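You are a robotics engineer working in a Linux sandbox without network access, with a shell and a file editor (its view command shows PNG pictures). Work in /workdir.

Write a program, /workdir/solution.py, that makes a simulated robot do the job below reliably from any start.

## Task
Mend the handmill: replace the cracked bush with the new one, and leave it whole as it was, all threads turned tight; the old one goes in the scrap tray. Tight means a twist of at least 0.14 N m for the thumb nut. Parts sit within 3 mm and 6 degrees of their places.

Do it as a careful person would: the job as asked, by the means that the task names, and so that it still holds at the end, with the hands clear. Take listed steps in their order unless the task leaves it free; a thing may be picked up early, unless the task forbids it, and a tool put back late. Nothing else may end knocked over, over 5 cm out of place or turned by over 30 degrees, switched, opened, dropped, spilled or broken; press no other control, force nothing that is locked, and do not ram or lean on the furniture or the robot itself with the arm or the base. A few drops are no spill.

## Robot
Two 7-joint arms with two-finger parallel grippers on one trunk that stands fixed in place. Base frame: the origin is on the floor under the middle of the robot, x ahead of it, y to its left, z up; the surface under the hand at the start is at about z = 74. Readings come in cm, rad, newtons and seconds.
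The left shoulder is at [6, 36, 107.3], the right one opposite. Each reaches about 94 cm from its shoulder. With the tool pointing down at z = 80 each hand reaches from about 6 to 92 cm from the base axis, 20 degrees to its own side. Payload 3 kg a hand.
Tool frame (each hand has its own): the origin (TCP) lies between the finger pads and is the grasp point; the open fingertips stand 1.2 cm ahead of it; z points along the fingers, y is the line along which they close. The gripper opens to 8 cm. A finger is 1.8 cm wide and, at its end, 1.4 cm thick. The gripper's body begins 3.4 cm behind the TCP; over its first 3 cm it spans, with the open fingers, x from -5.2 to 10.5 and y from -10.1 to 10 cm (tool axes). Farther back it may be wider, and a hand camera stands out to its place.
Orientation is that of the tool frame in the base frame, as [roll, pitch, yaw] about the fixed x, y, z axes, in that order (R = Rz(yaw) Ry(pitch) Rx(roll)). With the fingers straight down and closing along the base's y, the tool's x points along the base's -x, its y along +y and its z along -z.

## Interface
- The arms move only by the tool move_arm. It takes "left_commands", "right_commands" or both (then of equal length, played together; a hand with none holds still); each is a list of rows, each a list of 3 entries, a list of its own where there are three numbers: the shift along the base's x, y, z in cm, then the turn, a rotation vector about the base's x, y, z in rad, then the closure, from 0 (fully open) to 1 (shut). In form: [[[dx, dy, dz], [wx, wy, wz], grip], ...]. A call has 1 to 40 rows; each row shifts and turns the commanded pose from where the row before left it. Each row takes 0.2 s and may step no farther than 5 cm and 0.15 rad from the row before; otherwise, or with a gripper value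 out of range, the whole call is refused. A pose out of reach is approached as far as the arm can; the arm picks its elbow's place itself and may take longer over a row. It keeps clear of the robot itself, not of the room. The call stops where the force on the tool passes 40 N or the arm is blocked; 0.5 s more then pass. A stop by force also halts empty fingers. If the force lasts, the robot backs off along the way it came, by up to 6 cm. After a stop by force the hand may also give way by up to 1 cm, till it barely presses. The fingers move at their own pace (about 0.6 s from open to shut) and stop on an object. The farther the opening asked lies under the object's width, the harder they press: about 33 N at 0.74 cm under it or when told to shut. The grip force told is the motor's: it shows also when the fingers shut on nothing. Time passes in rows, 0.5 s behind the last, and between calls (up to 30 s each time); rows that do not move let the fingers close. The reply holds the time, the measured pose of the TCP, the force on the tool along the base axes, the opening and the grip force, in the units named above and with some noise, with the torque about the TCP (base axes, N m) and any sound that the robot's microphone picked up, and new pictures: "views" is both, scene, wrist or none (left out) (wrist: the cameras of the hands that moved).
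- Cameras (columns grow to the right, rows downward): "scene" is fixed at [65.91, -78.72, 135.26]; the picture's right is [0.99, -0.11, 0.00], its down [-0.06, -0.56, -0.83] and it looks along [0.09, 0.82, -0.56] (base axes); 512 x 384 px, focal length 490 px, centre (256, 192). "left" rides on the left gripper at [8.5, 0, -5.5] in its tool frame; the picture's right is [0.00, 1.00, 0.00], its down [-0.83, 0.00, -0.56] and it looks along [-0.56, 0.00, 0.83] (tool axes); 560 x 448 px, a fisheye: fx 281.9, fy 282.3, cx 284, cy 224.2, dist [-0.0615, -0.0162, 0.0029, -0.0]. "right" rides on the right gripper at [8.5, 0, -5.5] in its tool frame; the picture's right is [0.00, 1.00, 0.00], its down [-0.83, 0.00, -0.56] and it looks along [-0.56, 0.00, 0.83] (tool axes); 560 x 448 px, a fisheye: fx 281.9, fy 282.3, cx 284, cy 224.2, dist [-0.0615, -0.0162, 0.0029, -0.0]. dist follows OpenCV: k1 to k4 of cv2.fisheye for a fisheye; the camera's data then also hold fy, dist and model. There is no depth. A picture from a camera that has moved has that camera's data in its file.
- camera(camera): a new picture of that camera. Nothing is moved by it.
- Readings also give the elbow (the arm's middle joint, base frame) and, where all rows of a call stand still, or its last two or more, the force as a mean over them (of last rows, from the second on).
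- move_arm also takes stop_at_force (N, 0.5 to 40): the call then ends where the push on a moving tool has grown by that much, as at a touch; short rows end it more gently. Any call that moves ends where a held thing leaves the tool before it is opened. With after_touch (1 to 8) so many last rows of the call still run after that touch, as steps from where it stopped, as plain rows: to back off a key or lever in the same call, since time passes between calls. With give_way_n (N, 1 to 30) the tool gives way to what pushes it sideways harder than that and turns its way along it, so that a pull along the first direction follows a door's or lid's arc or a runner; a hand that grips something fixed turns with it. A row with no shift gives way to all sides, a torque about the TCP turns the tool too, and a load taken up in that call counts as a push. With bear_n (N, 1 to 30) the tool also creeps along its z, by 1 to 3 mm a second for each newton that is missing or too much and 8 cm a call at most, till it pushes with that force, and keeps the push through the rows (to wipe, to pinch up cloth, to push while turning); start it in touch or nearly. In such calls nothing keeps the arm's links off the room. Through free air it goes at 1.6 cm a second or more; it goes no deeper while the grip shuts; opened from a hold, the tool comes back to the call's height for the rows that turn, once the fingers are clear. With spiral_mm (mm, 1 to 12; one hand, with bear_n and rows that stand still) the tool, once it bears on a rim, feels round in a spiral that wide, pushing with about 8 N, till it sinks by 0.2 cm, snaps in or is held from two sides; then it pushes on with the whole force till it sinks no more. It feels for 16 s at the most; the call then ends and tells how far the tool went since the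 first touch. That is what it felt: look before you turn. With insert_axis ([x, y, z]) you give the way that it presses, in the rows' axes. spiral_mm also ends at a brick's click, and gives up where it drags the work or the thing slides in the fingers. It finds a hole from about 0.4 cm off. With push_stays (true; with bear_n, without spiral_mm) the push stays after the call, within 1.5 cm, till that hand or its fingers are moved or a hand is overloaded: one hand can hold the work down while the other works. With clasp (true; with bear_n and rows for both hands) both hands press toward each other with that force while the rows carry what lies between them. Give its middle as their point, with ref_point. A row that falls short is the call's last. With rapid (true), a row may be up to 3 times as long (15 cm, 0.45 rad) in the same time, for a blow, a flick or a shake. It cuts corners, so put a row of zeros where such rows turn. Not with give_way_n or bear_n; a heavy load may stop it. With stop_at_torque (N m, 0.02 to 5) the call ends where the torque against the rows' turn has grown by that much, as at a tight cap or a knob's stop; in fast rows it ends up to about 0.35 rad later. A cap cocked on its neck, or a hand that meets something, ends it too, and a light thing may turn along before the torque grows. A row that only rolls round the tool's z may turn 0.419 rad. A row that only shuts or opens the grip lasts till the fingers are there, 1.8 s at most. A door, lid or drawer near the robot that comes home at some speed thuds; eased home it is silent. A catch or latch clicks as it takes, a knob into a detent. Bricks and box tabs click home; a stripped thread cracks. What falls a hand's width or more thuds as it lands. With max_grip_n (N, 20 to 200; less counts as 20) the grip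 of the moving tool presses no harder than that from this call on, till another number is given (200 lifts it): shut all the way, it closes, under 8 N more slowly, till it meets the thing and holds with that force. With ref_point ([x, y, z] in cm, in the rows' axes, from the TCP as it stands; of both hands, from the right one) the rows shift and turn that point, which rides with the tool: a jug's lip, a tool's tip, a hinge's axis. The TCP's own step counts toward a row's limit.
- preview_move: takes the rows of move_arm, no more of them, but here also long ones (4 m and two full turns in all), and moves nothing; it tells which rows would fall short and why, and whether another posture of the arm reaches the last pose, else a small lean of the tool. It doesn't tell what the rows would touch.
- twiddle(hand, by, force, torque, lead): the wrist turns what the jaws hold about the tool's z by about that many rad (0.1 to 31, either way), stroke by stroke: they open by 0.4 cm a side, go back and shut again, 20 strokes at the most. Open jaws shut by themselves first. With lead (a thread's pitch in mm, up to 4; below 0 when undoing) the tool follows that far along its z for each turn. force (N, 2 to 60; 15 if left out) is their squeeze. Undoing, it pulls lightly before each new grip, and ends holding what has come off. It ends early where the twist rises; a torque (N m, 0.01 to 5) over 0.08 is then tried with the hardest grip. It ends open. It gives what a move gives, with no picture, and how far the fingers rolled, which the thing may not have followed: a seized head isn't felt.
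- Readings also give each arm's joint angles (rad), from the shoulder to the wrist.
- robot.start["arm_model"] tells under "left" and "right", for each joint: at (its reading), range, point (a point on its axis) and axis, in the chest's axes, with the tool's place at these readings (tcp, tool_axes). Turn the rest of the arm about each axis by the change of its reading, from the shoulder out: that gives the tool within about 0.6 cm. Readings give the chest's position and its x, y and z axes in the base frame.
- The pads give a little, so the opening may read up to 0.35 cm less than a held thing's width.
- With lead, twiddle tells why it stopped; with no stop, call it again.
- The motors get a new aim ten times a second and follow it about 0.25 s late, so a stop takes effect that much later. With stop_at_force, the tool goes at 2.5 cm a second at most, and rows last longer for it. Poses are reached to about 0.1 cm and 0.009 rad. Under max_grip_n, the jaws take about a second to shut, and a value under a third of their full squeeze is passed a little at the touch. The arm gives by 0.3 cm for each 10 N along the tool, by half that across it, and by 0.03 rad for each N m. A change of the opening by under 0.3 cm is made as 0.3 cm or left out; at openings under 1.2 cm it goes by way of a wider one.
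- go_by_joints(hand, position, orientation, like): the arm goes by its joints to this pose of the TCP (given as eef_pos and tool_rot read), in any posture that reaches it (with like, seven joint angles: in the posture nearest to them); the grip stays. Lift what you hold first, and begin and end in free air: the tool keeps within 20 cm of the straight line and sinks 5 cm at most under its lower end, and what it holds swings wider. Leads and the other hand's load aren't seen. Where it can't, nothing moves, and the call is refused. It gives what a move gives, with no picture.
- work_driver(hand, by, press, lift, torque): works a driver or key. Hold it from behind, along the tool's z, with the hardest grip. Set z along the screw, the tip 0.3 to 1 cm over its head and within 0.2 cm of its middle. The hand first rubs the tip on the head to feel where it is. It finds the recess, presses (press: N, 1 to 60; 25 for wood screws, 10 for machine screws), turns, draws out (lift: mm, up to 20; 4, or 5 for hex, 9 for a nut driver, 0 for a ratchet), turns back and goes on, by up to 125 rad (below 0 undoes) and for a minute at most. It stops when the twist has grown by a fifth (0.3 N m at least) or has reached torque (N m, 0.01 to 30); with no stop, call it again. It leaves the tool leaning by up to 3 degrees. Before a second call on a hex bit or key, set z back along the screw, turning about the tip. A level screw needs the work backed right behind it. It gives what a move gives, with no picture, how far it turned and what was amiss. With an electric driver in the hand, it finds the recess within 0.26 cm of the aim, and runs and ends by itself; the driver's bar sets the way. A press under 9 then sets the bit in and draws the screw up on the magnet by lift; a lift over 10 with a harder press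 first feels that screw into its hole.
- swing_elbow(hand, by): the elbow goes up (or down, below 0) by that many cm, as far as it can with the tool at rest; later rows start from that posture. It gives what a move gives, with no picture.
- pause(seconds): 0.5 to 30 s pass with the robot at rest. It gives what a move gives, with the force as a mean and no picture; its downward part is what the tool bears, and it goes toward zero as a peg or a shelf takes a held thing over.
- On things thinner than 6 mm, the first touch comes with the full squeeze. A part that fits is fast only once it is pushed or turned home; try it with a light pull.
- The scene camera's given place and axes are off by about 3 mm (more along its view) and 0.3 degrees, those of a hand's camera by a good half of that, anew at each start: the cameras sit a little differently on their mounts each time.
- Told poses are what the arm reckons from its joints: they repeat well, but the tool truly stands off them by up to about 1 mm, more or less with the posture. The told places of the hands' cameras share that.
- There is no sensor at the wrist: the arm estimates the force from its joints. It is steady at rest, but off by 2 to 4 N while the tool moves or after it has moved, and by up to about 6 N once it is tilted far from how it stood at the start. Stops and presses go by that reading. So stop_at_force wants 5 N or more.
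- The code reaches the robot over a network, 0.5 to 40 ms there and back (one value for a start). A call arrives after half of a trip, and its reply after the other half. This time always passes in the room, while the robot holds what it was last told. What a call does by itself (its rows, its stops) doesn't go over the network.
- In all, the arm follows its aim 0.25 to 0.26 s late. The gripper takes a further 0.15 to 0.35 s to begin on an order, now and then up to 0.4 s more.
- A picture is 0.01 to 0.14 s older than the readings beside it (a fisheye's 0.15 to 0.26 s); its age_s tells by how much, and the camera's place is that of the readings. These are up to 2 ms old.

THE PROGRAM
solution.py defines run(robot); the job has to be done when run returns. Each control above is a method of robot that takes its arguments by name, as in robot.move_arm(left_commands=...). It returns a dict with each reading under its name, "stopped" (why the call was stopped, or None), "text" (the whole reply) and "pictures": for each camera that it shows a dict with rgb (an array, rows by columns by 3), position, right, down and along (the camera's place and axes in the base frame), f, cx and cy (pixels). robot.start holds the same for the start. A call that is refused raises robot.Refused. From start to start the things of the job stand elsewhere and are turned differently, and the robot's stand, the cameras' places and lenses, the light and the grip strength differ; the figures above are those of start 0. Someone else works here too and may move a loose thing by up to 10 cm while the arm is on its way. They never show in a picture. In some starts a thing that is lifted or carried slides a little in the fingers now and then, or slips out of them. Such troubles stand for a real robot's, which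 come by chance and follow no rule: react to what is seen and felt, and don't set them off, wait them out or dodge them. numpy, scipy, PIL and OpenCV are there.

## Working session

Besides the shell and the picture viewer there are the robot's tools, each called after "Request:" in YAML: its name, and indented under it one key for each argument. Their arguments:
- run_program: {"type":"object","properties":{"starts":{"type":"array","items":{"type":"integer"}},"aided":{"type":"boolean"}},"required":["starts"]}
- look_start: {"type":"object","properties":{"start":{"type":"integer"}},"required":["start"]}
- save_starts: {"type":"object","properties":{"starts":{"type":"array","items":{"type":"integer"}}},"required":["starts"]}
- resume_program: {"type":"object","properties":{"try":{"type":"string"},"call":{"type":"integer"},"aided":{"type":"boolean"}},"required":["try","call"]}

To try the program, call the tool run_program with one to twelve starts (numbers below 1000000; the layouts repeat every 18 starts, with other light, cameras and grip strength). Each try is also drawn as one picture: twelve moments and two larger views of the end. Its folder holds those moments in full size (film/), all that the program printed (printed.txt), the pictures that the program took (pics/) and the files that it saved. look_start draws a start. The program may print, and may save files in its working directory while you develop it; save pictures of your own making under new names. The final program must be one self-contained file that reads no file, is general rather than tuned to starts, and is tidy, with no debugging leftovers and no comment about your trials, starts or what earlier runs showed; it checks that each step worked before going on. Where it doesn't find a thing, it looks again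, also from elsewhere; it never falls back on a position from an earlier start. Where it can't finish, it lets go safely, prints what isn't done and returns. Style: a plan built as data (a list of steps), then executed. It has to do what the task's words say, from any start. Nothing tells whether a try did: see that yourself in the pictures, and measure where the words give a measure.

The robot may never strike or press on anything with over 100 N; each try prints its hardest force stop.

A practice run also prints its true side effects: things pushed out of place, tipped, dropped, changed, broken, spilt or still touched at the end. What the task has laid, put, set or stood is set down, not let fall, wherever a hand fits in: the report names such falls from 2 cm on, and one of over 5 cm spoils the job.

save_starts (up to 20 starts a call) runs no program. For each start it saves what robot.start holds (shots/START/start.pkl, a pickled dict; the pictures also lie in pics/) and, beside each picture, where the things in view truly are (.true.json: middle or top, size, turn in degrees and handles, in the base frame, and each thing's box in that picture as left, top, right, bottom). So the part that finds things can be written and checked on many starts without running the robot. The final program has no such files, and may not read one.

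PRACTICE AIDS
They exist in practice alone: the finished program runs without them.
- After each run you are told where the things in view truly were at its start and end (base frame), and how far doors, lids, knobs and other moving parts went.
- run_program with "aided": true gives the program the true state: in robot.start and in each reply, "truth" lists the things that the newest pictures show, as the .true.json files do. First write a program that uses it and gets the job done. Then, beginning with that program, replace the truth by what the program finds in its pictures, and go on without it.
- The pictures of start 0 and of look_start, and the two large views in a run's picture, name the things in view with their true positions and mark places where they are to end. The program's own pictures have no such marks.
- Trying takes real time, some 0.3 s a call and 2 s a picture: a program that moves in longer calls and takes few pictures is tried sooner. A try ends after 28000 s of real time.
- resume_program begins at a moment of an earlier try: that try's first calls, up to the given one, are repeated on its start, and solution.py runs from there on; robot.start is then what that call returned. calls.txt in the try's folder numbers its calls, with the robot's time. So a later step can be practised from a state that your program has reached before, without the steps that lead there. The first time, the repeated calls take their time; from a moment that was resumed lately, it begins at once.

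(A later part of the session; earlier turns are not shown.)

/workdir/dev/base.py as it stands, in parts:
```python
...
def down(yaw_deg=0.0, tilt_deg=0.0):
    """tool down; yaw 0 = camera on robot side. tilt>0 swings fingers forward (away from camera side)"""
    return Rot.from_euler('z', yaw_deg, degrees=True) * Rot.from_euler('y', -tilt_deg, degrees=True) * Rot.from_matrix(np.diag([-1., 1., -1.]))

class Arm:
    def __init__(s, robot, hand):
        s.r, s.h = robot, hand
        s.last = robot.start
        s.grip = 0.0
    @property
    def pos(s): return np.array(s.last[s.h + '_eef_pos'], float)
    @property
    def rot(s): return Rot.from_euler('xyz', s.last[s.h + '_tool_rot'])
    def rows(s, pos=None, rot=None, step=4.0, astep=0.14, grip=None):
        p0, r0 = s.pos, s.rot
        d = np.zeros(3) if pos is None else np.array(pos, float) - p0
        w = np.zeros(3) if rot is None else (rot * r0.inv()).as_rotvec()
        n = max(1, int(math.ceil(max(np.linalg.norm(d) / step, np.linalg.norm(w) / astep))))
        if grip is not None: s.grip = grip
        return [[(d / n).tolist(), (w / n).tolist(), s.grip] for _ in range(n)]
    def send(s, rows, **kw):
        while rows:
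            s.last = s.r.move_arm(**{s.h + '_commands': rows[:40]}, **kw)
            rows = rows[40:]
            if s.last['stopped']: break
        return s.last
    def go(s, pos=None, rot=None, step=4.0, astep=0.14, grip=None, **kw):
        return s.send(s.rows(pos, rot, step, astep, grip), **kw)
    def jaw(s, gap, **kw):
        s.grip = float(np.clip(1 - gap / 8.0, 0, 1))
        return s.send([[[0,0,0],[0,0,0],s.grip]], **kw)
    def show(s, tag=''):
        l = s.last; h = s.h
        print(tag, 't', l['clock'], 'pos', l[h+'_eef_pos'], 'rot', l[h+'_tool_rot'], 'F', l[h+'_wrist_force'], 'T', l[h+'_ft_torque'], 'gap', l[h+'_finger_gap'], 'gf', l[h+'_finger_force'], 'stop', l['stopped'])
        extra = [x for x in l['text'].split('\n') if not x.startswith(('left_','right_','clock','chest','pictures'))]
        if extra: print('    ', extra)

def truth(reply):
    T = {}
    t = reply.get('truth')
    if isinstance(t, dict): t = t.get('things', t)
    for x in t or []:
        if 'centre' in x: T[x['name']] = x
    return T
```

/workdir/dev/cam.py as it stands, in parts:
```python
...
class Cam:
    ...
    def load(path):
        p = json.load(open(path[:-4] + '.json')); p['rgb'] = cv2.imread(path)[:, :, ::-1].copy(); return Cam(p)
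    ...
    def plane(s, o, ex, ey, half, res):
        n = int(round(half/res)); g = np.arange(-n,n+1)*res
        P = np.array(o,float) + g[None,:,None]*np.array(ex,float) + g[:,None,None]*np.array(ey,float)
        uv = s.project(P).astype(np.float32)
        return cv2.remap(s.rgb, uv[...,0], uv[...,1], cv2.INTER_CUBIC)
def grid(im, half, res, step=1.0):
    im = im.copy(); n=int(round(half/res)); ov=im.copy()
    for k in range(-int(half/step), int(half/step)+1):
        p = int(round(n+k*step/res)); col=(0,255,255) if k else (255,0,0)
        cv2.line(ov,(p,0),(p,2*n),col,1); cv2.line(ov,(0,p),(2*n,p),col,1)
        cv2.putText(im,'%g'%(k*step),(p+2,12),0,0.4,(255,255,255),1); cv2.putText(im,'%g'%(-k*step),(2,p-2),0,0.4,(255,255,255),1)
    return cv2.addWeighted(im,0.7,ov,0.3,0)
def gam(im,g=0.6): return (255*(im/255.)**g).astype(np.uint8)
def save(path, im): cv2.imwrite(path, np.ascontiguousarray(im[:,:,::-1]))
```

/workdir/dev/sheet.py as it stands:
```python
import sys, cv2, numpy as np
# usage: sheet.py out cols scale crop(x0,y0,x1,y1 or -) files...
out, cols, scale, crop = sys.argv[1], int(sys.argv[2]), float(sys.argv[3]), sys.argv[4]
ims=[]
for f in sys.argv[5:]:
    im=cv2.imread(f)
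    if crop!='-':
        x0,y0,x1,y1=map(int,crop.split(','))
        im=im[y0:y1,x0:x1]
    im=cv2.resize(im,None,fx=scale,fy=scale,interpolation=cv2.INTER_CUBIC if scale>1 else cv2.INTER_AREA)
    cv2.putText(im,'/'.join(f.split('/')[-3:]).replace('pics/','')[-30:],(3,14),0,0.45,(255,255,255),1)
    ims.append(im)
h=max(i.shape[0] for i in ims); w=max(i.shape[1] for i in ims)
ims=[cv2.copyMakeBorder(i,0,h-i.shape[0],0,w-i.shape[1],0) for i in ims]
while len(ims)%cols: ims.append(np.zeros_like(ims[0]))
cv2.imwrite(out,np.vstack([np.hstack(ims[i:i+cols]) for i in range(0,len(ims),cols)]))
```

View /workdir/tmp/a.png

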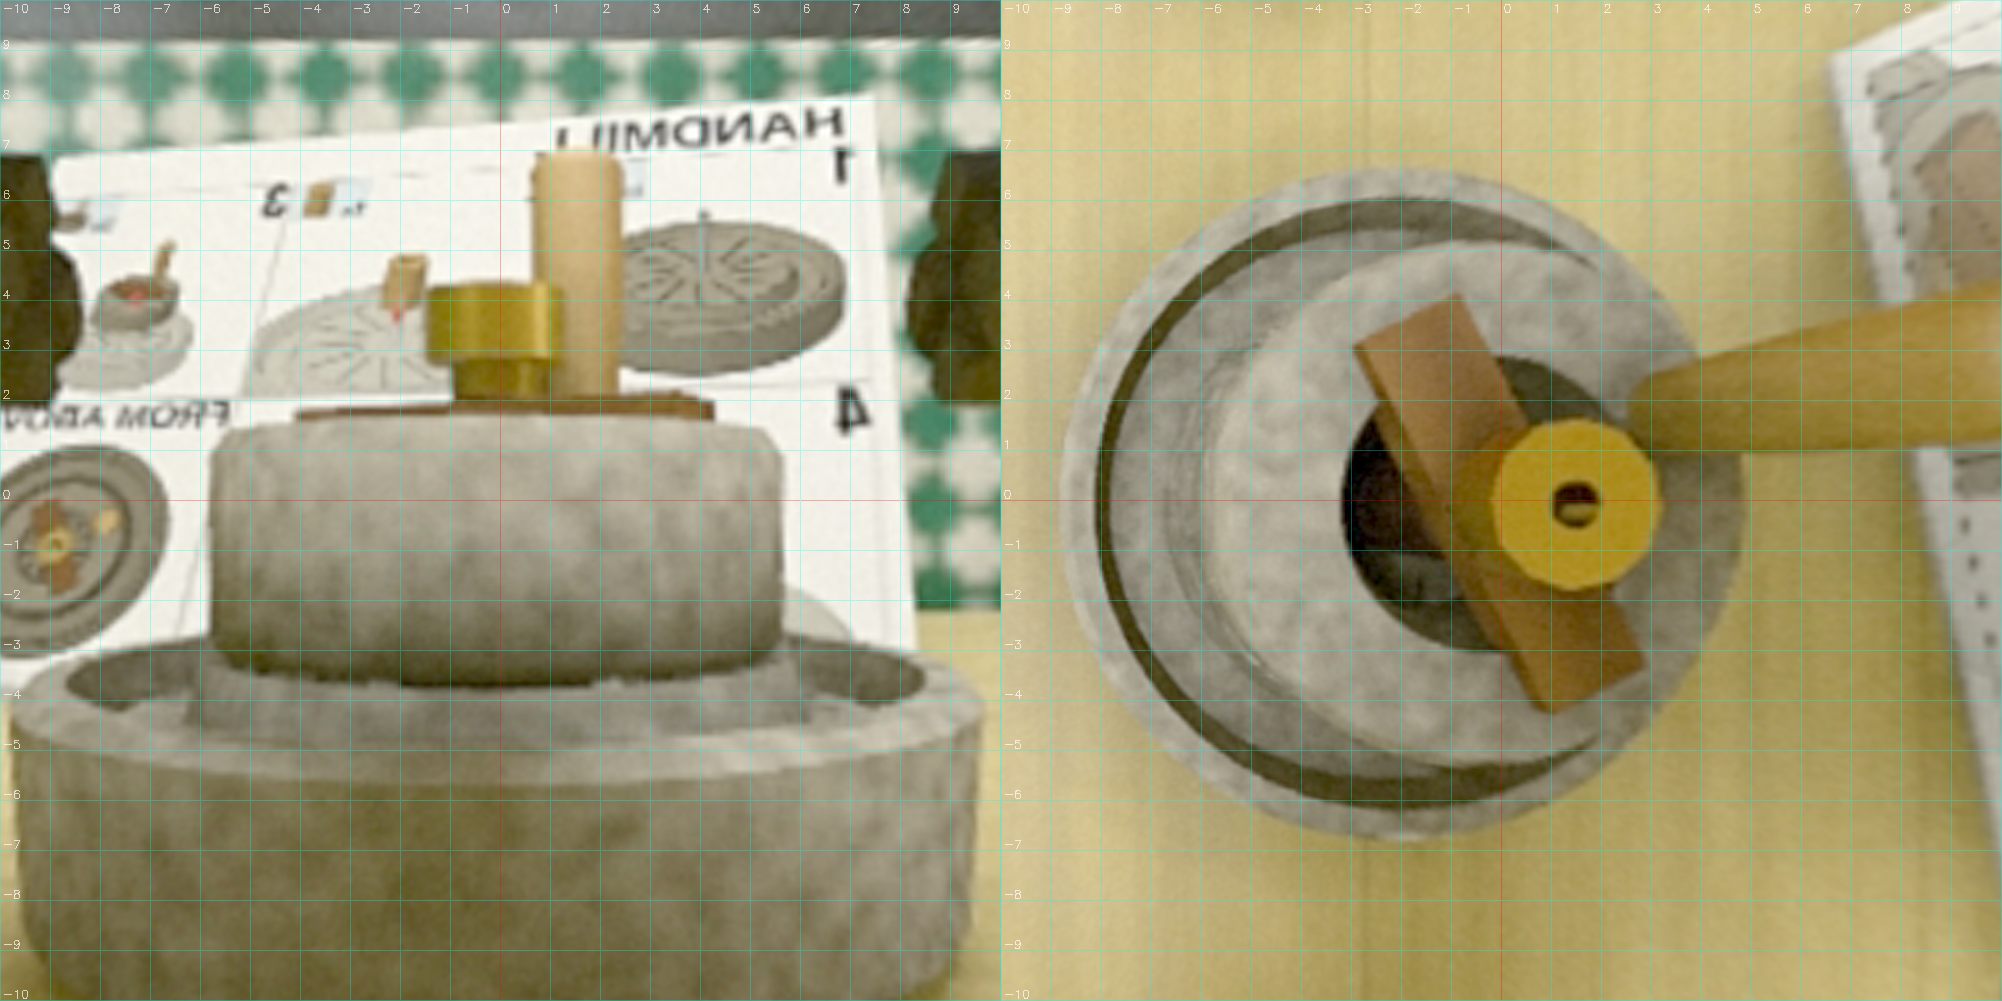

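```bash
cd /workdir && cat > dev/e2.py <<'EOF'
def run(robot):
    T = truth(robot.start)
    c = np.array(T['bed stone']['centre']); c[2] = 0
    ha = T['runner stone']['yaw']
    a = Arm(robot, 'right')
    l = Arm(robot, 'left')
    a.go([55, -8, 100], down(0))
    l.last = a.last
    l.go([52, 22, 100], down(-90, 0))
    l.go([55, 14, 107], down(-90, 45), views='wrist'); l.show('L')
    a.last = l.last
    a.jaw(3.0)
    robot.camera(camera='left')
    a.go([55, -8, 100], down(90))
    robot.camera(camera='left')
    l.last = a.last
    l.go([45, 35, 108], down(0))
    a.last = l.last
    a.go([c[0], c[1], 94], down(ha - 25), grip=0.5, views='wrist'); a.show('above')
    a.go([c[0], c[1], 86.0], down(ha - 25), stop_at_force=8, views='wrist'); a.show('at')
    a.last = robot.pause(seconds=0.5); a.show('rest')
    a.jaw(0, max_grip_n=25, views='wrist'); a.show('shut')
    a.last = robot.pause(seconds=0.5); a.show('rest')
    for k in range(5):
        a.send([[[0,0,0],[0,0,math.radians(10)],1.0]]); a.show('turn')
    robot.camera(camera='right')
    a.jaw(3.8); a.show('open')
    a.go([c[0], c[1], 86.0], down(ha - 25), views='wrist'); a.show('back')
    for k in range(3):
        a.last = robot.twiddle(hand='right', by=-0.9, force=15, lead=-1.0); a.show('twiddle')
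        a.go(None, down(ha - 25), grip=1-3.8/8, views='wrist'); a.show('back')
        print(truth(a.last)['thumb nut'], truth(a.last)['runner stone'])
EOF
cat dev/base.py dev/e2.py > solution.py
```

```text
(no output)
```

Request:
run_program:
  starts: [8]
  aided: true

```text
start 8: the program ran to its end; ended at 56 s after 27 calls; force stops 0; side effects: none; picture: runs/004_start8/film.png
truly, at the start (base frame, cm): bed stone middle [67.0, -11.8, 79.6], turned -90.0 degrees; new bush middle [80.4, -18.6, 75.8], turned -111.0 degrees; runner stone middle [67.0, -11.8, 84.5], turned 60.0 degrees; thumb nut middle [67.0, -11.8, 84.9], turned -90.0 degrees; cracked bush middle [67.0, -11.8, 80.8], turned -90.0 degrees; scrap tray top [72.2, 6.5, 74.4], turned -114.0 degrees; scrap tray middle [72.2, 6.5, 75.1], turned -114.0 degrees
truly, at the end (base frame, cm): bed stone middle [67.0, -11.8, 79.6], turned -90.0 degrees; new bush middle [80.4, -18.6, 75.8], turned -111.0 degrees; runner stone middle [67.0, -11.8, 84.5], turned 60.0 degrees; thumb nut middle [67.0, -11.8, 85.0], turned 102.0 degrees; cracked bush middle [67.0, -11.8, 80.8], turned -90.0 degrees; scrap tray top [72.2, 6.5, 74.4], turned -114.0 degrees; scrap tray middle [72.2, 6.5, 75.1], turned -114.0 degrees
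e tool's z of: [3.665, -2.967]"]
open t 28.1 pos [67.0, -11.76, 85.97] rot [-3.139, -0.004, -1.66] F [0.7, 0.6, 1.4] T [0.1, 0.02, 0.02] gap 3.79 gf 0.1 stop None
     ["right joints allow a turn about the tool's z of: [3.665, -2.967]"]
back t 30.1 pos [67.05, -11.92, 85.92] rot [3.138, 0.007, -2.536] F [1.8, -0.6, 0.2] T [0.19, 0.09, 0.01] gap 3.79 gf 0.1 stop None
     ["right joints allow a turn about the tool's z of: [2.793, -3.84]"]
twiddle t 36.7 pos [67.06, -11.9, 85.95] rot [3.138, 0.007, -1.632] F [1.3, 1.1, 1.1] T [0.05, 0.07, -0.04] gap 4.46 gf 0.0 stop None
     ['fingers rolled: -0.908', 'strokes: 1']
back t 38.6 pos [67.0, -11.85, 85.95] rot [-3.138, -0.003, -2.532] F [2.2, -0.9, -0.3] T [0.27, 0.05, 0.02] gap 3.76 gf 0.0 stop None
     ["right joints allow a turn about the tool's z of: [2.793, -3.84]"]
{'name': 'thumb nut', 'centre': [67.0, -11.8, 85.0], 'size': [2.9, 2.9, 2.1], 'yaw': 1.0, 'tilt': 0, 'foot_top_z': [83.9, 86.0]} {'name': 'runner stone', 'centre': [67.0, -11.8, 84.5], 'size': [11.2, 10.9, 10.8], 'yaw': 60.0, 'tilt': 0, 'foot_top_z': [79.0, 89.9], 'handles': [[69.1, -8.2, 87.0]]}
twiddle t 45.2 pos [67.07, -11.92, 85.97] rot [-3.138, -0.003, -1.625] F [1.9, 0.8, -0.9] T [0.13, 0.14, -0.01] gap 4.46 gf 0.0 stop None
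     ['fingers rolled: -0.908', 'strokes: 1']
back t 47.1 pos [67.09, -11.87, 85.97] rot [3.14, 0.002, -2.532] F [2.5, -1.1, 0.6] T [0.19, 0.14, 0.1] gap 3.76 gf 0.1 stop None
     ["right joints allow a turn about the tool's z of: [2.793, -3.84]"]
{'name': 'thumb nut', 'centre': [67.0, -11.8, 85.0], 'size': [2.9, 2.9, 2.1], 'yaw': 53.0, 'tilt': 0, 'foot_top_z': [83.9, 86.0]} {'name': 'runner stone', 'centre': [67.0, -11.8, 84.5], 'size': [11.2, 10.9, 10.8], 'yaw': 60.0, 'tilt': 0, 'foot_top_z': [79.0, 89.9], 'handles': [[69.1, -8.2, 87.0]]}
twiddle t 53.7 pos [67.08, -11.88, 85.98] rot [-3.141, -0.002, -1.634] F [2.3, 0.3, 0.6] T [0.24, 0.18, -0.06] gap 4.38 gf 0.1 stop None
     ['fingers rolled: -0.908', 'strokes: 1']
back t 55.6 pos [67.05, -11.92, 85.98] rot [3.136, 0.004, -2.529] F [2.6, -0.1, 0.0] T [0.1, 0.25, 0.06] gap 3.78 gf 0.0 stop None
     ["right joints allow a turn about the tool's z of: [2.793, -3.84]"]
{'name': 'thumb nut', 'centre': [67.0, -11.8, 85.0], 'size': [2.9, 2.9, 2.1], 'yaw': 102.0, 'tilt': 0, 'foot_top_z': [84.0, 86.1]} {'name': 'runner stone', 'centre': [67.0, -11.8, 84.5], 'size': [11.2, 10.9, 10.8], 'yaw': 60.0, 'tilt': 0, 'foot_top_z': [79.0, 89.9], 'handles': [[69.1, -8.2, 87.0]]}
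```

```bash
cd /workdir; d=$(ls -d runs/* | tail -1); cat $d/printed.txt | grep -v "joints allow a turn about the tool's z of: [^\"]*\"\]$" ; grep -i -B1 -A1 twiddle $d/printed.txt; ls $d/pics/*.png
```

```text
L t 6.4 pos [55.1, 14.0, 107.0] rot [3.135, 0.782, 1.572] F [0.7, -4.6, -0.3] T [0.31, -0.21, 0.08] gap 8.0 gf 0.1 stop None
above t 15.8 pos [67.02, -11.78, 94.04] rot [-3.138, 0.002, -2.524] F [0.6, 1.3, 0.7] T [0.02, 0.05, -0.03] gap 4.05 gf 0.1 stop None
at t 19.5 pos [67.02, -11.77, 85.97] rot [-3.138, 0.002, -2.526] F [2.4, 0.5, 1.5] T [0.01, 0.32, 0.0] gap 4.05 gf 0.1 stop None
rest t 20.5 pos [66.98, -11.82, 85.94] rot [3.14, -0.002, -2.533] F [2.8, 1.4, 0.1] T [-0.08, 0.33, 0.1] gap 4.05 gf 0.0 stop None
shut t 22.4 pos [67.05, -11.89, 85.93] rot [3.141, -0.004, -2.533] F [1.2, -1.8, 1.2] T [0.03, 0.3, 0.12] gap 2.86 gf 21.6 stop None
rest t 23.5 pos [67.05, -11.89, 85.93] rot [3.142, -0.004, -2.531] F [1.2, -1.8, 1.2] T [0.03, 0.31, 0.12] gap 2.86 gf 22.1 stop None
turn t 24.2 pos [67.07, -11.88, 85.93] rot [3.141, -0.003, -2.358] F [4.1, 0.1, 0.3] T [0.07, 0.16, 0.09] gap 2.78 gf 18.9 stop None
turn t 24.9 pos [67.06, -11.9, 85.93] rot [3.142, -0.003, -2.189] F [0.5, -2.2, 1.8] T [0.38, -0.06, -0.22] gap 2.78 gf 18.8 stop None
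turn t 25.6 pos [67.07, -11.9, 85.94] rot [3.141, -0.004, -2.012] F [1.2, -0.5, 0.0] T [0.13, 0.0, -0.01] gap 2.78 gf 19.4 stop None
turn t 26.3 pos [67.07, -11.9, 85.94] rot [-3.14, -0.004, -1.834] F [3.8, -2.6, 2.2] T [0.11, 0.17, 0.02] gap 2.78 gf 19.2 stop None
turn t 27.0 pos [67.07, -11.9, 85.94] rot [-3.14, -0.004, -1.662] F [3.3, -3.0, 1.1] T [0.07, 0.13, 0.03] gap 2.78 gf 19.5 stop None
open t 28.1 pos [67.0, -11.76, 85.97] rot [-3.139, -0.004, -1.66] F [0.7, 0.6, 1.4] T [0.1, 0.02, 0.02] gap 3.79 gf 0.1 stop None
back t 30.1 pos [67.05, -11.92, 85.92] rot [3.138, 0.007, -2.536] F [1.8, -0.6, 0.2] T [0.19, 0.09, 0.01] gap 3.79 gf 0.1 stop None
twiddle t 36.7 pos [67.06, -11.9, 85.95] rot [3.138, 0.007, -1.632] F [1.3, 1.1, 1.1] T [0.05, 0.07, -0.04] gap 4.46 gf 0.0 stop None
     ['fingers rolled: -0.908', 'strokes: 1']
back t 38.6 pos [67.0, -11.85, 85.95] rot [-3.138, -0.003, -2.532] F [2.2, -0.9, -0.3] T [0.27, 0.05, 0.02] gap 3.76 gf 0.0 stop None
{'name': 'thumb nut', 'centre': [67.0, -11.8, 85.0], 'size': [2.9, 2.9, 2.1], 'yaw': 1.0, 'tilt': 0, 'foot_top_z': [83.9, 86.0]} {'name': 'runner stone', 'centre': [67.0, -11.8, 84.5], 'size': [11.2, 10.9, 10.8], 'yaw': 60.0, 'tilt': 0, 'foot_top_z': [79.0, 89.9], 'handles': [[69.1, -8.2, 87.0]]}
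twiddle t 45.2 pos [67.07, -11.92, 85.97] rot [-3.138, -0.003, -1.625] F [1.9, 0.8, -0.9] T [0.13, 0.14, -0.01] gap 4.46 gf 0.0 stop None
     ['fingers rolled: -0.908', 'strokes: 1']
back t 47.1 pos [67.09, -11.87, 85.97] rot [3.14, 0.002, -2.532] F [2.5, -1.1, 0.6] T [0.19, 0.14, 0.1] gap 3.76 gf 0.1 stop None
{'name': 'thumb nut', 'centre': [67.0, -11.8, 85.0], 'size': [2.9, 2.9, 2.1], 'yaw': 53.0, 'tilt': 0, 'foot_top_z': [83.9, 86.0]} {'name': 'runner stone', 'centre': [67.0, -11.8, 84.5], 'size': [11.2, 10.9, 10.8], 'yaw': 60.0, 'tilt': 0, 'foot_top_z': [79.0, 89.9], 'handles': [[69.1, -8.2, 87.0]]}
twiddle t 53.7 pos [67.08, -11.88, 85.98] rot [-3.141, -0.002, -1.634] F [2.3, 0.3, 0.6] T [0.24, 0.18, -0.06] gap 4.38 gf 0.1 stop None
     ['fingers rolled: -0.908', 'strokes: 1']
back t 55.6 pos [67.05, -11.92, 85.98] rot [3.136, 0.004, -2.529] F [2.6, -0.1, 0.0] T [0.1, 0.25, 0.06] gap 3.78 gf 0.0 stop None
{'name': 'thumb nut', 'centre': [67.0, -11.8, 85.0], 'size': [2.9, 2.9, 2.1], 'yaw': 102.0, 'tilt': 0, 'foot_top_z': [84.0, 86.1]} {'name': 'runner stone', 'centre': [67.0, -11.8, 84.5], 'size': [11.2, 10.9, 10.8], 'yaw': 60.0, 'tilt': 0, 'foot_top_z': [79.0, 89.9], 'handles': [[69.1, -8.2, 87.0]]}
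     ["right joints allow a turn about the tool's z of: [2.793, -3.84]"]
twiddle t 36.7 pos [67.06, -11.9, 85.95] rot [3.138, 0.007, -1.632] F [1.3, 1.1, 1.1] T [0.05, 0.07, -0.04] gap 4.46 gf 0.0 stop None
     ['fingers rolled: -0.908', 'strokes: 1']
--
{'name': 'thumb nut', 'centre': [67.0, -11.8, 85.0], 'size': [2.9, 2.9, 2.1], 'yaw': 1.0, 'tilt': 0, 'foot_top_z': [83.9, 86.0]} {'name': 'runner stone', 'centre': [67.0, -11.8, 84.5], 'size': [11.2, 10.9, 10.8], 'yaw': 60.0, 'tilt': 0, 'foot_top_z': [79.0, 89.9], 'handles': [[69.1, -8.2, 87.0]]}
twiddle t 45.2 pos [67.07, -11.92, 85.97] rot [-3.138, -0.003, -1.625] F [1.9, 0.8, -0.9] T [0.13, 0.14, -0.01] gap 4.46 gf 0.0 stop None
     ['fingers rolled: -0.908', 'strokes: 1']
--
{'name': 'thumb nut', 'centre': [67.0, -11.8, 85.0], 'size': [2.9, 2.9, 2.1], 'yaw': 53.0, 'tilt': 0, 'foot_top_z': [83.9, 86.0]} {'name': 'runner stone', 'centre': [67.0, -11.8, 84.5], 'size': [11.2, 10.9, 10.8], 'yaw': 60.0, 'tilt': 0, 'foot_top_z': [79.0, 89.9], 'handles': [[69.1, -8.2, 87.0]]}
twiddle t 53.7 pos [67.08, -11.88, 85.98] rot [-3.141, -0.002, -1.634] F [2.3, 0.3, 0.6] T [0.24, 0.18, -0.06] gap 4.38 gf 0.1 stop None
     ['fingers rolled: -0.908', 'strokes: 1']
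runs/004_start8/pics/000_left.png
runs/004_start8/pics/000_right.png
runs/004_start8/pics/000_scene.png
runs/004_start8/pics/003_left.png
runs/004_start8/pics/006_left.png
runs/004_start8/pics/008_left.png
runs/004_start8/pics/011_right.png
runs/004_start8/pics/012_right.png
runs/004_start8/pics/015_right.png
runs/004_start8/pics/023_right.png
runs/004_start8/pics/025_right.png
runs/004_start8/pics/029_right.png
runs/004_start8/pics/032_right.png
runs/004_start8/pics/035_right.png
```

```bash
cd /workdir && cat > tmp/m2.py <<'EOF'
import sys; sys.path.insert(0,'dev')
from cam import *
P='runs/004_start8/pics/'
c=Cam.load(P+'006_left.png'); print(c.c)
a=grid(gam(c.plane([55,-8,104],[1,0,0],[0,0,-1],12,0.025),0.8),12,0.025)
c=Cam.load(P+'008_left.png')
b=grid(gam(c.plane([55,-8,104],[1,0,0],[0,0,-1],12,0.025),0.8),12,0.025)
save('tmp/a.png',np.hstack([a,b]))
EOF
python3 tmp/m2.py; P=runs/004_start8/pics;  python3 dev/sheet.py tmp/b.png 3 1 - $P/006_left.png $P/011_right.png $P/012_right.png $P/015_right.png $P/023_right.png $P/035_right.png
```

```text
[ 55.08  23.87 104.89]
```

View /workdir/tmp/a.png

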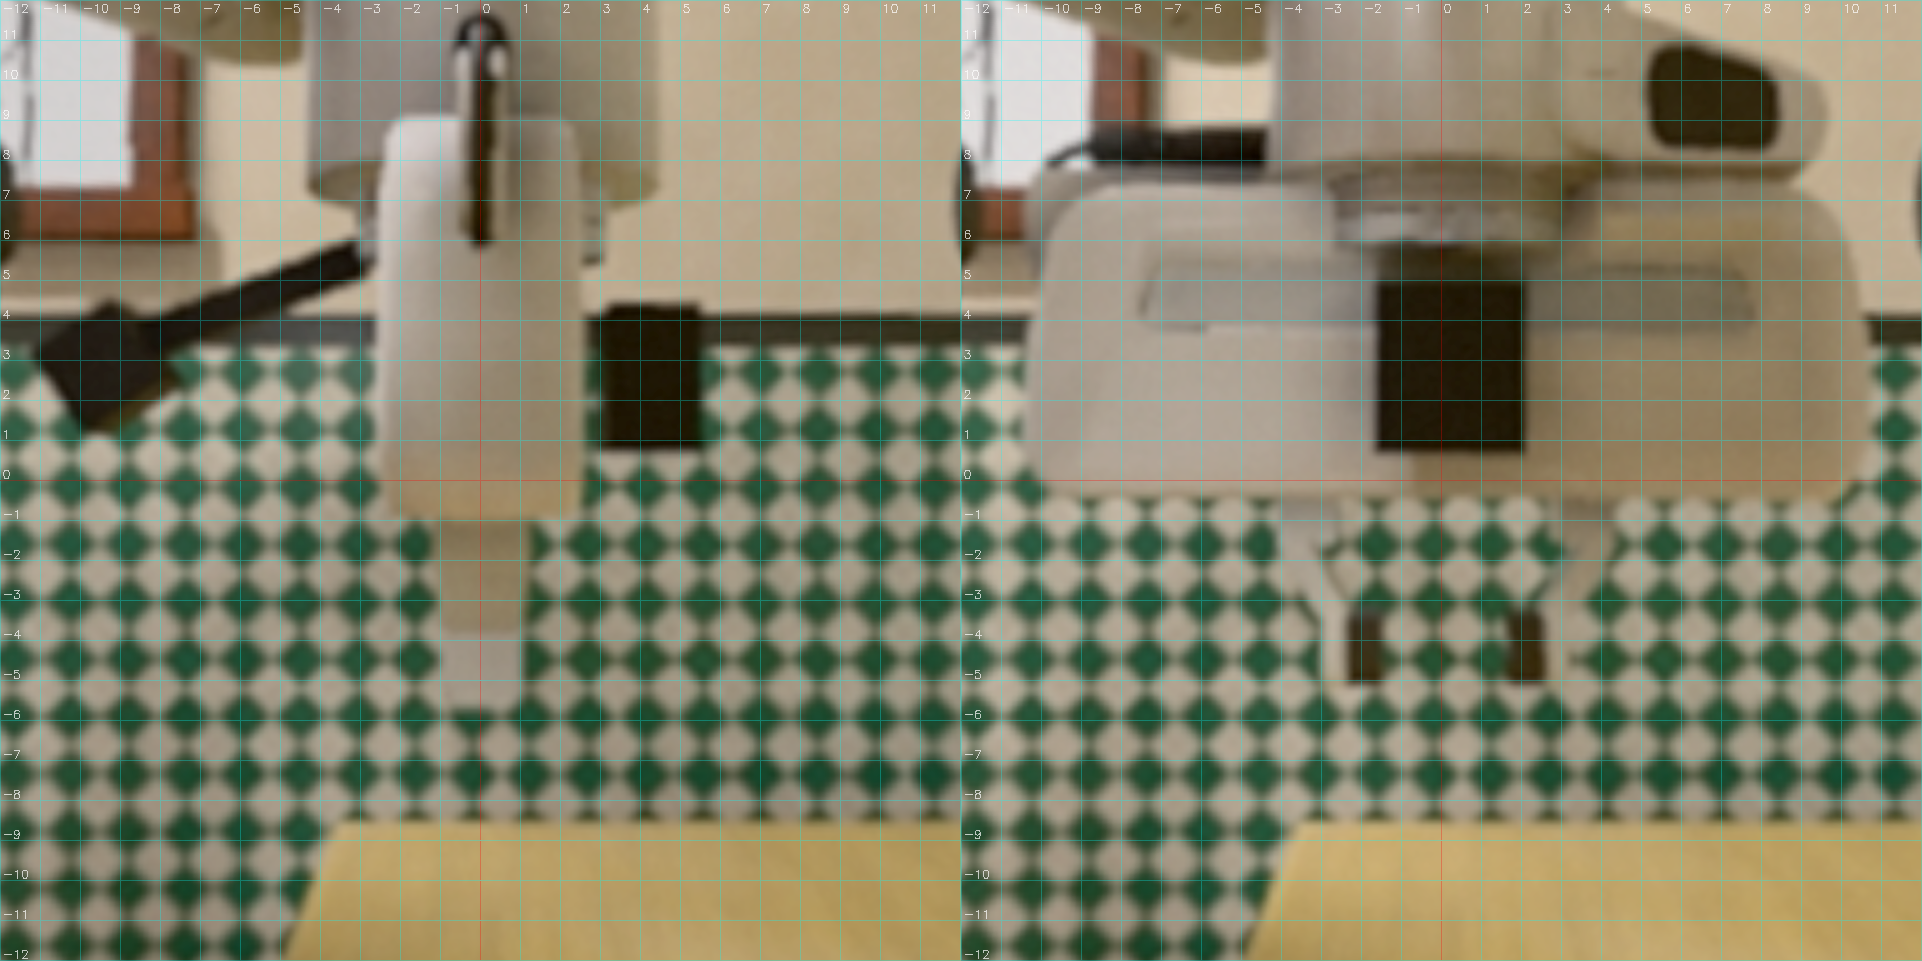

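View /workdir/tmp/b.png

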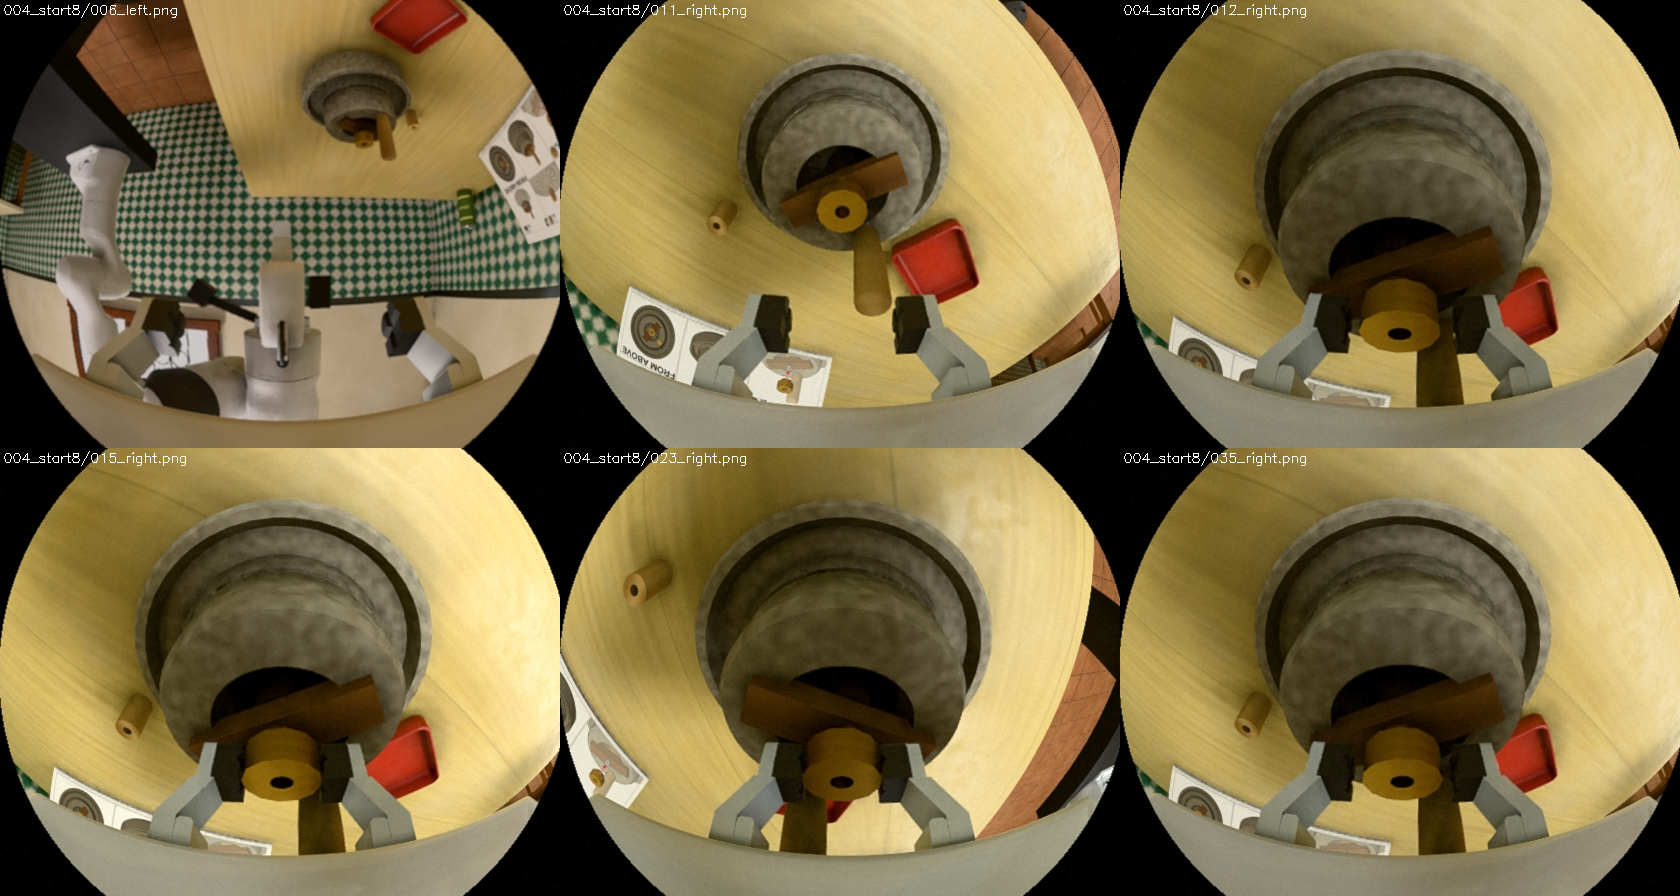

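```bash
cd /workdir && python3 - <<'EOF'
s=open('dev/base.py').read()
a=s.index('class Arm:'); b=s.index('def truth')
new='''class Arm:
    def __init__(s, robot, hand):
        s.r, s.h = robot, hand
        s.last = robot.start
        g = s.last[hand + '_finger_gap']
        s.grip = 1.0 if s.last[hand + '_finger_force'] > 5 else float(np.clip(1 - g / 8, 0, 1))
        s.sync()
    def sync(s): s.cp, s.cr = s.pos, s.rot
    @property
    def pos(s): return np.array(s.last[s.h + '_eef_pos'], float)
    @property
    def rot(s): return Rot.from_euler('xyz', s.last[s.h + '_tool_rot'])
    @property
    def F(s): return np.array(s.last[s.h + '_wrist_force'], float)
    @property
    def gap(s): return s.last[s.h + '_finger_gap']
    def rows(s, pos=None, rot=None, step=4.0, astep=0.14, grip=None):
        d = np.zeros(3) if pos is None else np.array(pos, float) - s.cp
        w = np.zeros(3) if rot is None else (rot * s.cr.inv()).as_rotvec()
        n = max(1, int(math.ceil(max(np.linalg.norm(d) / step, np.linalg.norm(w) / astep))))
        if grip is not None: s.grip = grip
        return [[(d / n).tolist(), (w / n).tolist(), s.grip] for _ in range(n)]
    def send(s, rows, **kw):
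        while rows:
            s.last = s.r.move_arm(**{s.h + '_commands': rows[:40]}, **kw)
            for d, w, g in rows[:40]:
                s.cp = s.cp + np.array(d); s.cr = Rot.from_rotvec(w) * s.cr; s.grip = g
            rows = rows[40:]
            if s.last['stopped'] or 'out of reach' in s.last['text'] or 'bear_n' in kw:
                s.sync(); break
        return s.last
    def go(s, pos=None, rot=None, step=4.0, astep=0.14, grip=None, **kw):
        return s.send(s.rows(pos, rot, step, astep, grip), **kw)
    def by(s, d, **kw): return s.go(s.cp + np.array(d, float), **kw)
    def jaw(s, gap, **kw):
        s.grip = float(np.clip(1 - gap / 8.0, 0, 1))
        return s.send([[[0,0,0],[0,0,0],s.grip]], **kw)
    def rest(s, t=0.5): s.last = s.r.pause(seconds=t)
    def show(s, tag=''):
        l = s.last; h = s.h
        print(tag, 't', l['clock'], 'pos', l[h+'_eef_pos'], 'err', np.round(s.pos - s.cp, 2).tolist(), np.round((s.rot * s.cr.inv()).as_rotvec(), 3).tolist(), 'F', l[h+'_wrist_force'], 'T', l[h+'_ft_torque'], 'gap', l[h+'_finger_gap'], 'gf', l[h+'_finger_force'], l['stopped'] or '')
        extra = [x for x in l['text'].split('\\n') if not x.startswith(('left_','right_','clock','chest','pictures')) and 'joints allow' not in x]
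        if extra: print('    ', extra)

def tell(reply, *names):
    T = truth(reply)
    for n in names:
        if n in T: print('      ', n, T[n]['centre'], 'yaw', T[n]['yaw'], 'tilt', T[n]['tilt'], T[n]['foot_top_z'])

'''
open('dev/base.py','w').write(s[:a]+new+s[b:])
EOF
cat > dev/e3.py <<'EOF'
def run(robot):
    T = truth(robot.start)
    c = np.array(T['bed stone']['centre']); c[2] = 0
    ha = T['runner stone']['yaw']
    a = Arm(robot, 'right')
    l = Arm(robot, 'left')
    l.go([45, 35, 108], down(0))
    a.go([c[0], c[1], 94], down(ha - 30), grip=0.5); a.show('above')
    for d in [[0.05,0,0],[0.05,0,0],[0.05,0,0],[-0.15,0,0],[0,0.1,0],[0,-0.1,0],[0,0,0]]:
        a.by(d); a.show('step %s' % d)
    a.go([c[0], c[1], 86.1]); a.show('at')
    op = 1 - 3.7 / 8
    Z = [0, 0, 0]
    for k in range(80):
        rows = [[Z, Z, 1.0]] + [[Z, [0, 0, math.radians(20)], 1.0]] * 3 + [[[0, 0, 0.2], Z, 1.0]]
        a.send(rows, max_grip_n=25, **({'views': 'wrist'} if k % 6 == 5 else {})); a.show('pull %d' % k); tell(a.last, 'thumb nut') if k % 6 == 5 else 0
        if a.pos[2] - a.cp[2] > -0.07 and k > 3:
            a.by([0, 0, 0.4], stop_at_force=6, views='wrist'); a.show('lift'); tell(a.last, 'thumb nut')
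            if not a.last['stopped']: break
        rows = [[[0, 0, -0.2 + 0.125 / 6], Z, 1.0], [Z, Z, op]] + [[Z, [0, 0, -math.radians(20)], op]] * 3
        a.send(rows)
    a.by([0, 0, 2], stop_at_force=8, views='wrist'); a.show('off'); tell(a.last, 'thumb nut', 'runner stone')
    a.by([0, 0, 6], views='wrist'); a.show('up')
EOF
cat dev/base.py dev/e3.py > solution.py
```

```text
(no output)
```

Request:
run_program:
  starts: [8]
  aided: true

```text
start 8: the program ran to its end; ended at 164 s after 90 calls; force stops 0; side effects: quern nut is still touched; picture: runs/005_start8/film.png
truly, at the start (base frame, cm): bed stone middle [67.0, -11.8, 79.6], turned -90.0 degrees; new bush middle [80.4, -18.6, 75.8], turned -111.0 degrees; runner stone middle [67.0, -11.8, 84.5], turned 60.0 degrees; thumb nut middle [67.0, -11.8, 84.9], turned -90.0 degrees; cracked bush middle [67.0, -11.8, 80.8], turned -90.0 degrees; scrap tray top [72.2, 6.5, 74.4], turned -114.0 degrees; scrap tray middle [72.2, 6.5, 75.1], turned -114.0 degrees
truly, at the end (base frame, cm): bed stone middle [67.0, -11.8, 79.6], turned -90.0 degrees; new bush middle [80.4, -18.6, 75.8], turned -111.0 degrees; runner stone middle [67.0, -11.8, 84.5], turned 60.0 degrees; thumb nut middle [67.0, -11.9, 94.2], turned 76.0 degrees; cracked bush middle [67.0, -11.8, 80.8], turned -90.0 degrees; scrap tray top [72.2, 6.5, 74.4], turned -114.0 degrees; scrap tray middle [72.2, 6.5, 75.1], turned -114.0 degrees
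-0.13] [-0.0, 0.001, 0.002] F [0.9, 0.0, -1.2] T [0.11, -0.09, -0.02] gap 2.78 gf 21.4 
pull 28 t 120.8 pos [67.03, -11.88, 86.65] err [0.03, -0.08, -0.23] [-0.002, 0.001, -0.002] F [3.0, -0.2, -3.8] T [0.28, 0.16, 0.07] gap 2.78 gf 21.4 
pull 29 t 124.8 pos [67.03, -11.85, 86.72] err [0.03, -0.05, -0.18] [-0.002, 0.0, -0.0] F [1.7, 0.3, -1.8] T [0.1, -0.1, 0.05] gap 2.78 gf 21.6 
       thumb nut [67.0, -11.8, 85.6] yaw -105.0 tilt 0 [84.5, 86.6]
pull 30 t 129.0 pos [67.04, -11.81, 86.67] err [0.04, -0.01, -0.26] [-0.004, -0.001, -0.0] F [1.6, 1.3, -4.8] T [-0.03, -0.18, 0.19] gap 2.78 gf 21.6 
pull 31 t 133.0 pos [67.04, -11.86, 86.69] err [0.04, -0.06, -0.26] [-0.003, 0.001, -0.0] F [1.5, -0.9, -4.2] T [0.28, -0.07, 0.11] gap 2.78 gf 21.1 
pull 32 t 137.0 pos [67.03, -11.87, 86.79] err [0.03, -0.07, -0.18] [0.002, 0.004, 0.004] F [2.0, -0.1, -1.2] T [0.05, -0.1, 0.06] gap 2.78 gf 21.0 
pull 33 t 140.8 pos [67.03, -11.87, 86.77] err [0.03, -0.07, -0.22] [-0.002, 0.002, 0.003] F [2.6, -1.0, -2.4] T [0.22, 0.06, 0.05] gap 2.78 gf 21.2 
pull 34 t 144.5 pos [67.03, -11.85, 86.78] err [0.03, -0.05, -0.23] [-0.004, 0.002, 0.002] F [3.6, 1.2, -3.6] T [0.04, 0.12, 0.04] gap 2.78 gf 22.1 
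pull 35 t 148.7 pos [67.02, -11.9, 86.84] err [0.02, -0.1, -0.19] [-0.002, -0.0, 0.004] F [2.2, -0.8, -1.4] T [0.2, 0.08, -0.02] gap 2.78 gf 20.9 
       thumb nut [67.0, -11.8, 85.7] yaw -104.0 tilt 0 [84.6, 86.7]
pull 36 t 152.7 pos [66.98, -11.9, 86.98] err [-0.02, -0.1, -0.07] [-0.002, -0.004, -0.002] F [2.2, 0.2, -0.7] T [0.07, 0.17, 0.04] gap 2.78 gf 21.0 
pull 37 t 156.5 pos [67.0, -11.82, 87.0] err [0.0, -0.02, -0.07] [0.002, -0.001, -0.0] F [0.4, -0.5, -1.6] T [0.13, -0.1, -0.08] gap 2.78 gf 21.0 
pull 38 t 160.5 pos [67.0, -11.82, 87.06] err [0.0, -0.02, -0.03] [-0.002, 0.002, -0.0] F [1.0, 0.2, 0.0] T [0.03, -0.03, 0.0] gap 2.78 gf 22.0 
lift t 161.2 pos [67.01, -11.83, 87.45] err [0.01, -0.03, -0.04] [-0.002, 0.002, -0.001] F [1.5, 1.3, 0.0] T [-0.07, 0.12, 0.02] gap 2.78 gf 21.4 
       thumb nut [67.0, -11.8, 86.3] yaw 76.0 tilt 0 [85.2, 87.3]
off t 162.6 pos [67.0, -11.82, 89.45] err [0.0, -0.02, -0.04] [-0.002, 0.002, -0.001] F [1.9, -1.0, -0.4] T [0.16, 0.19, 0.03] gap 2.78 gf 21.5 
       thumb nut [67.0, -11.8, 88.3] yaw 76.0 tilt 0 [87.2, 89.3]
       runner stone [67.0, -11.8, 84.5] yaw 60.0 tilt 0 [79.0, 89.9]
up t 163.5 pos [66.97, -11.89, 95.41] err [-0.03, -0.09, -0.08] [-0.002, 0.004, -0.001] F [0.1, -0.7, -1.5] T [0.06, -0.04, -0.01] gap 2.78 gf 21.2
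```

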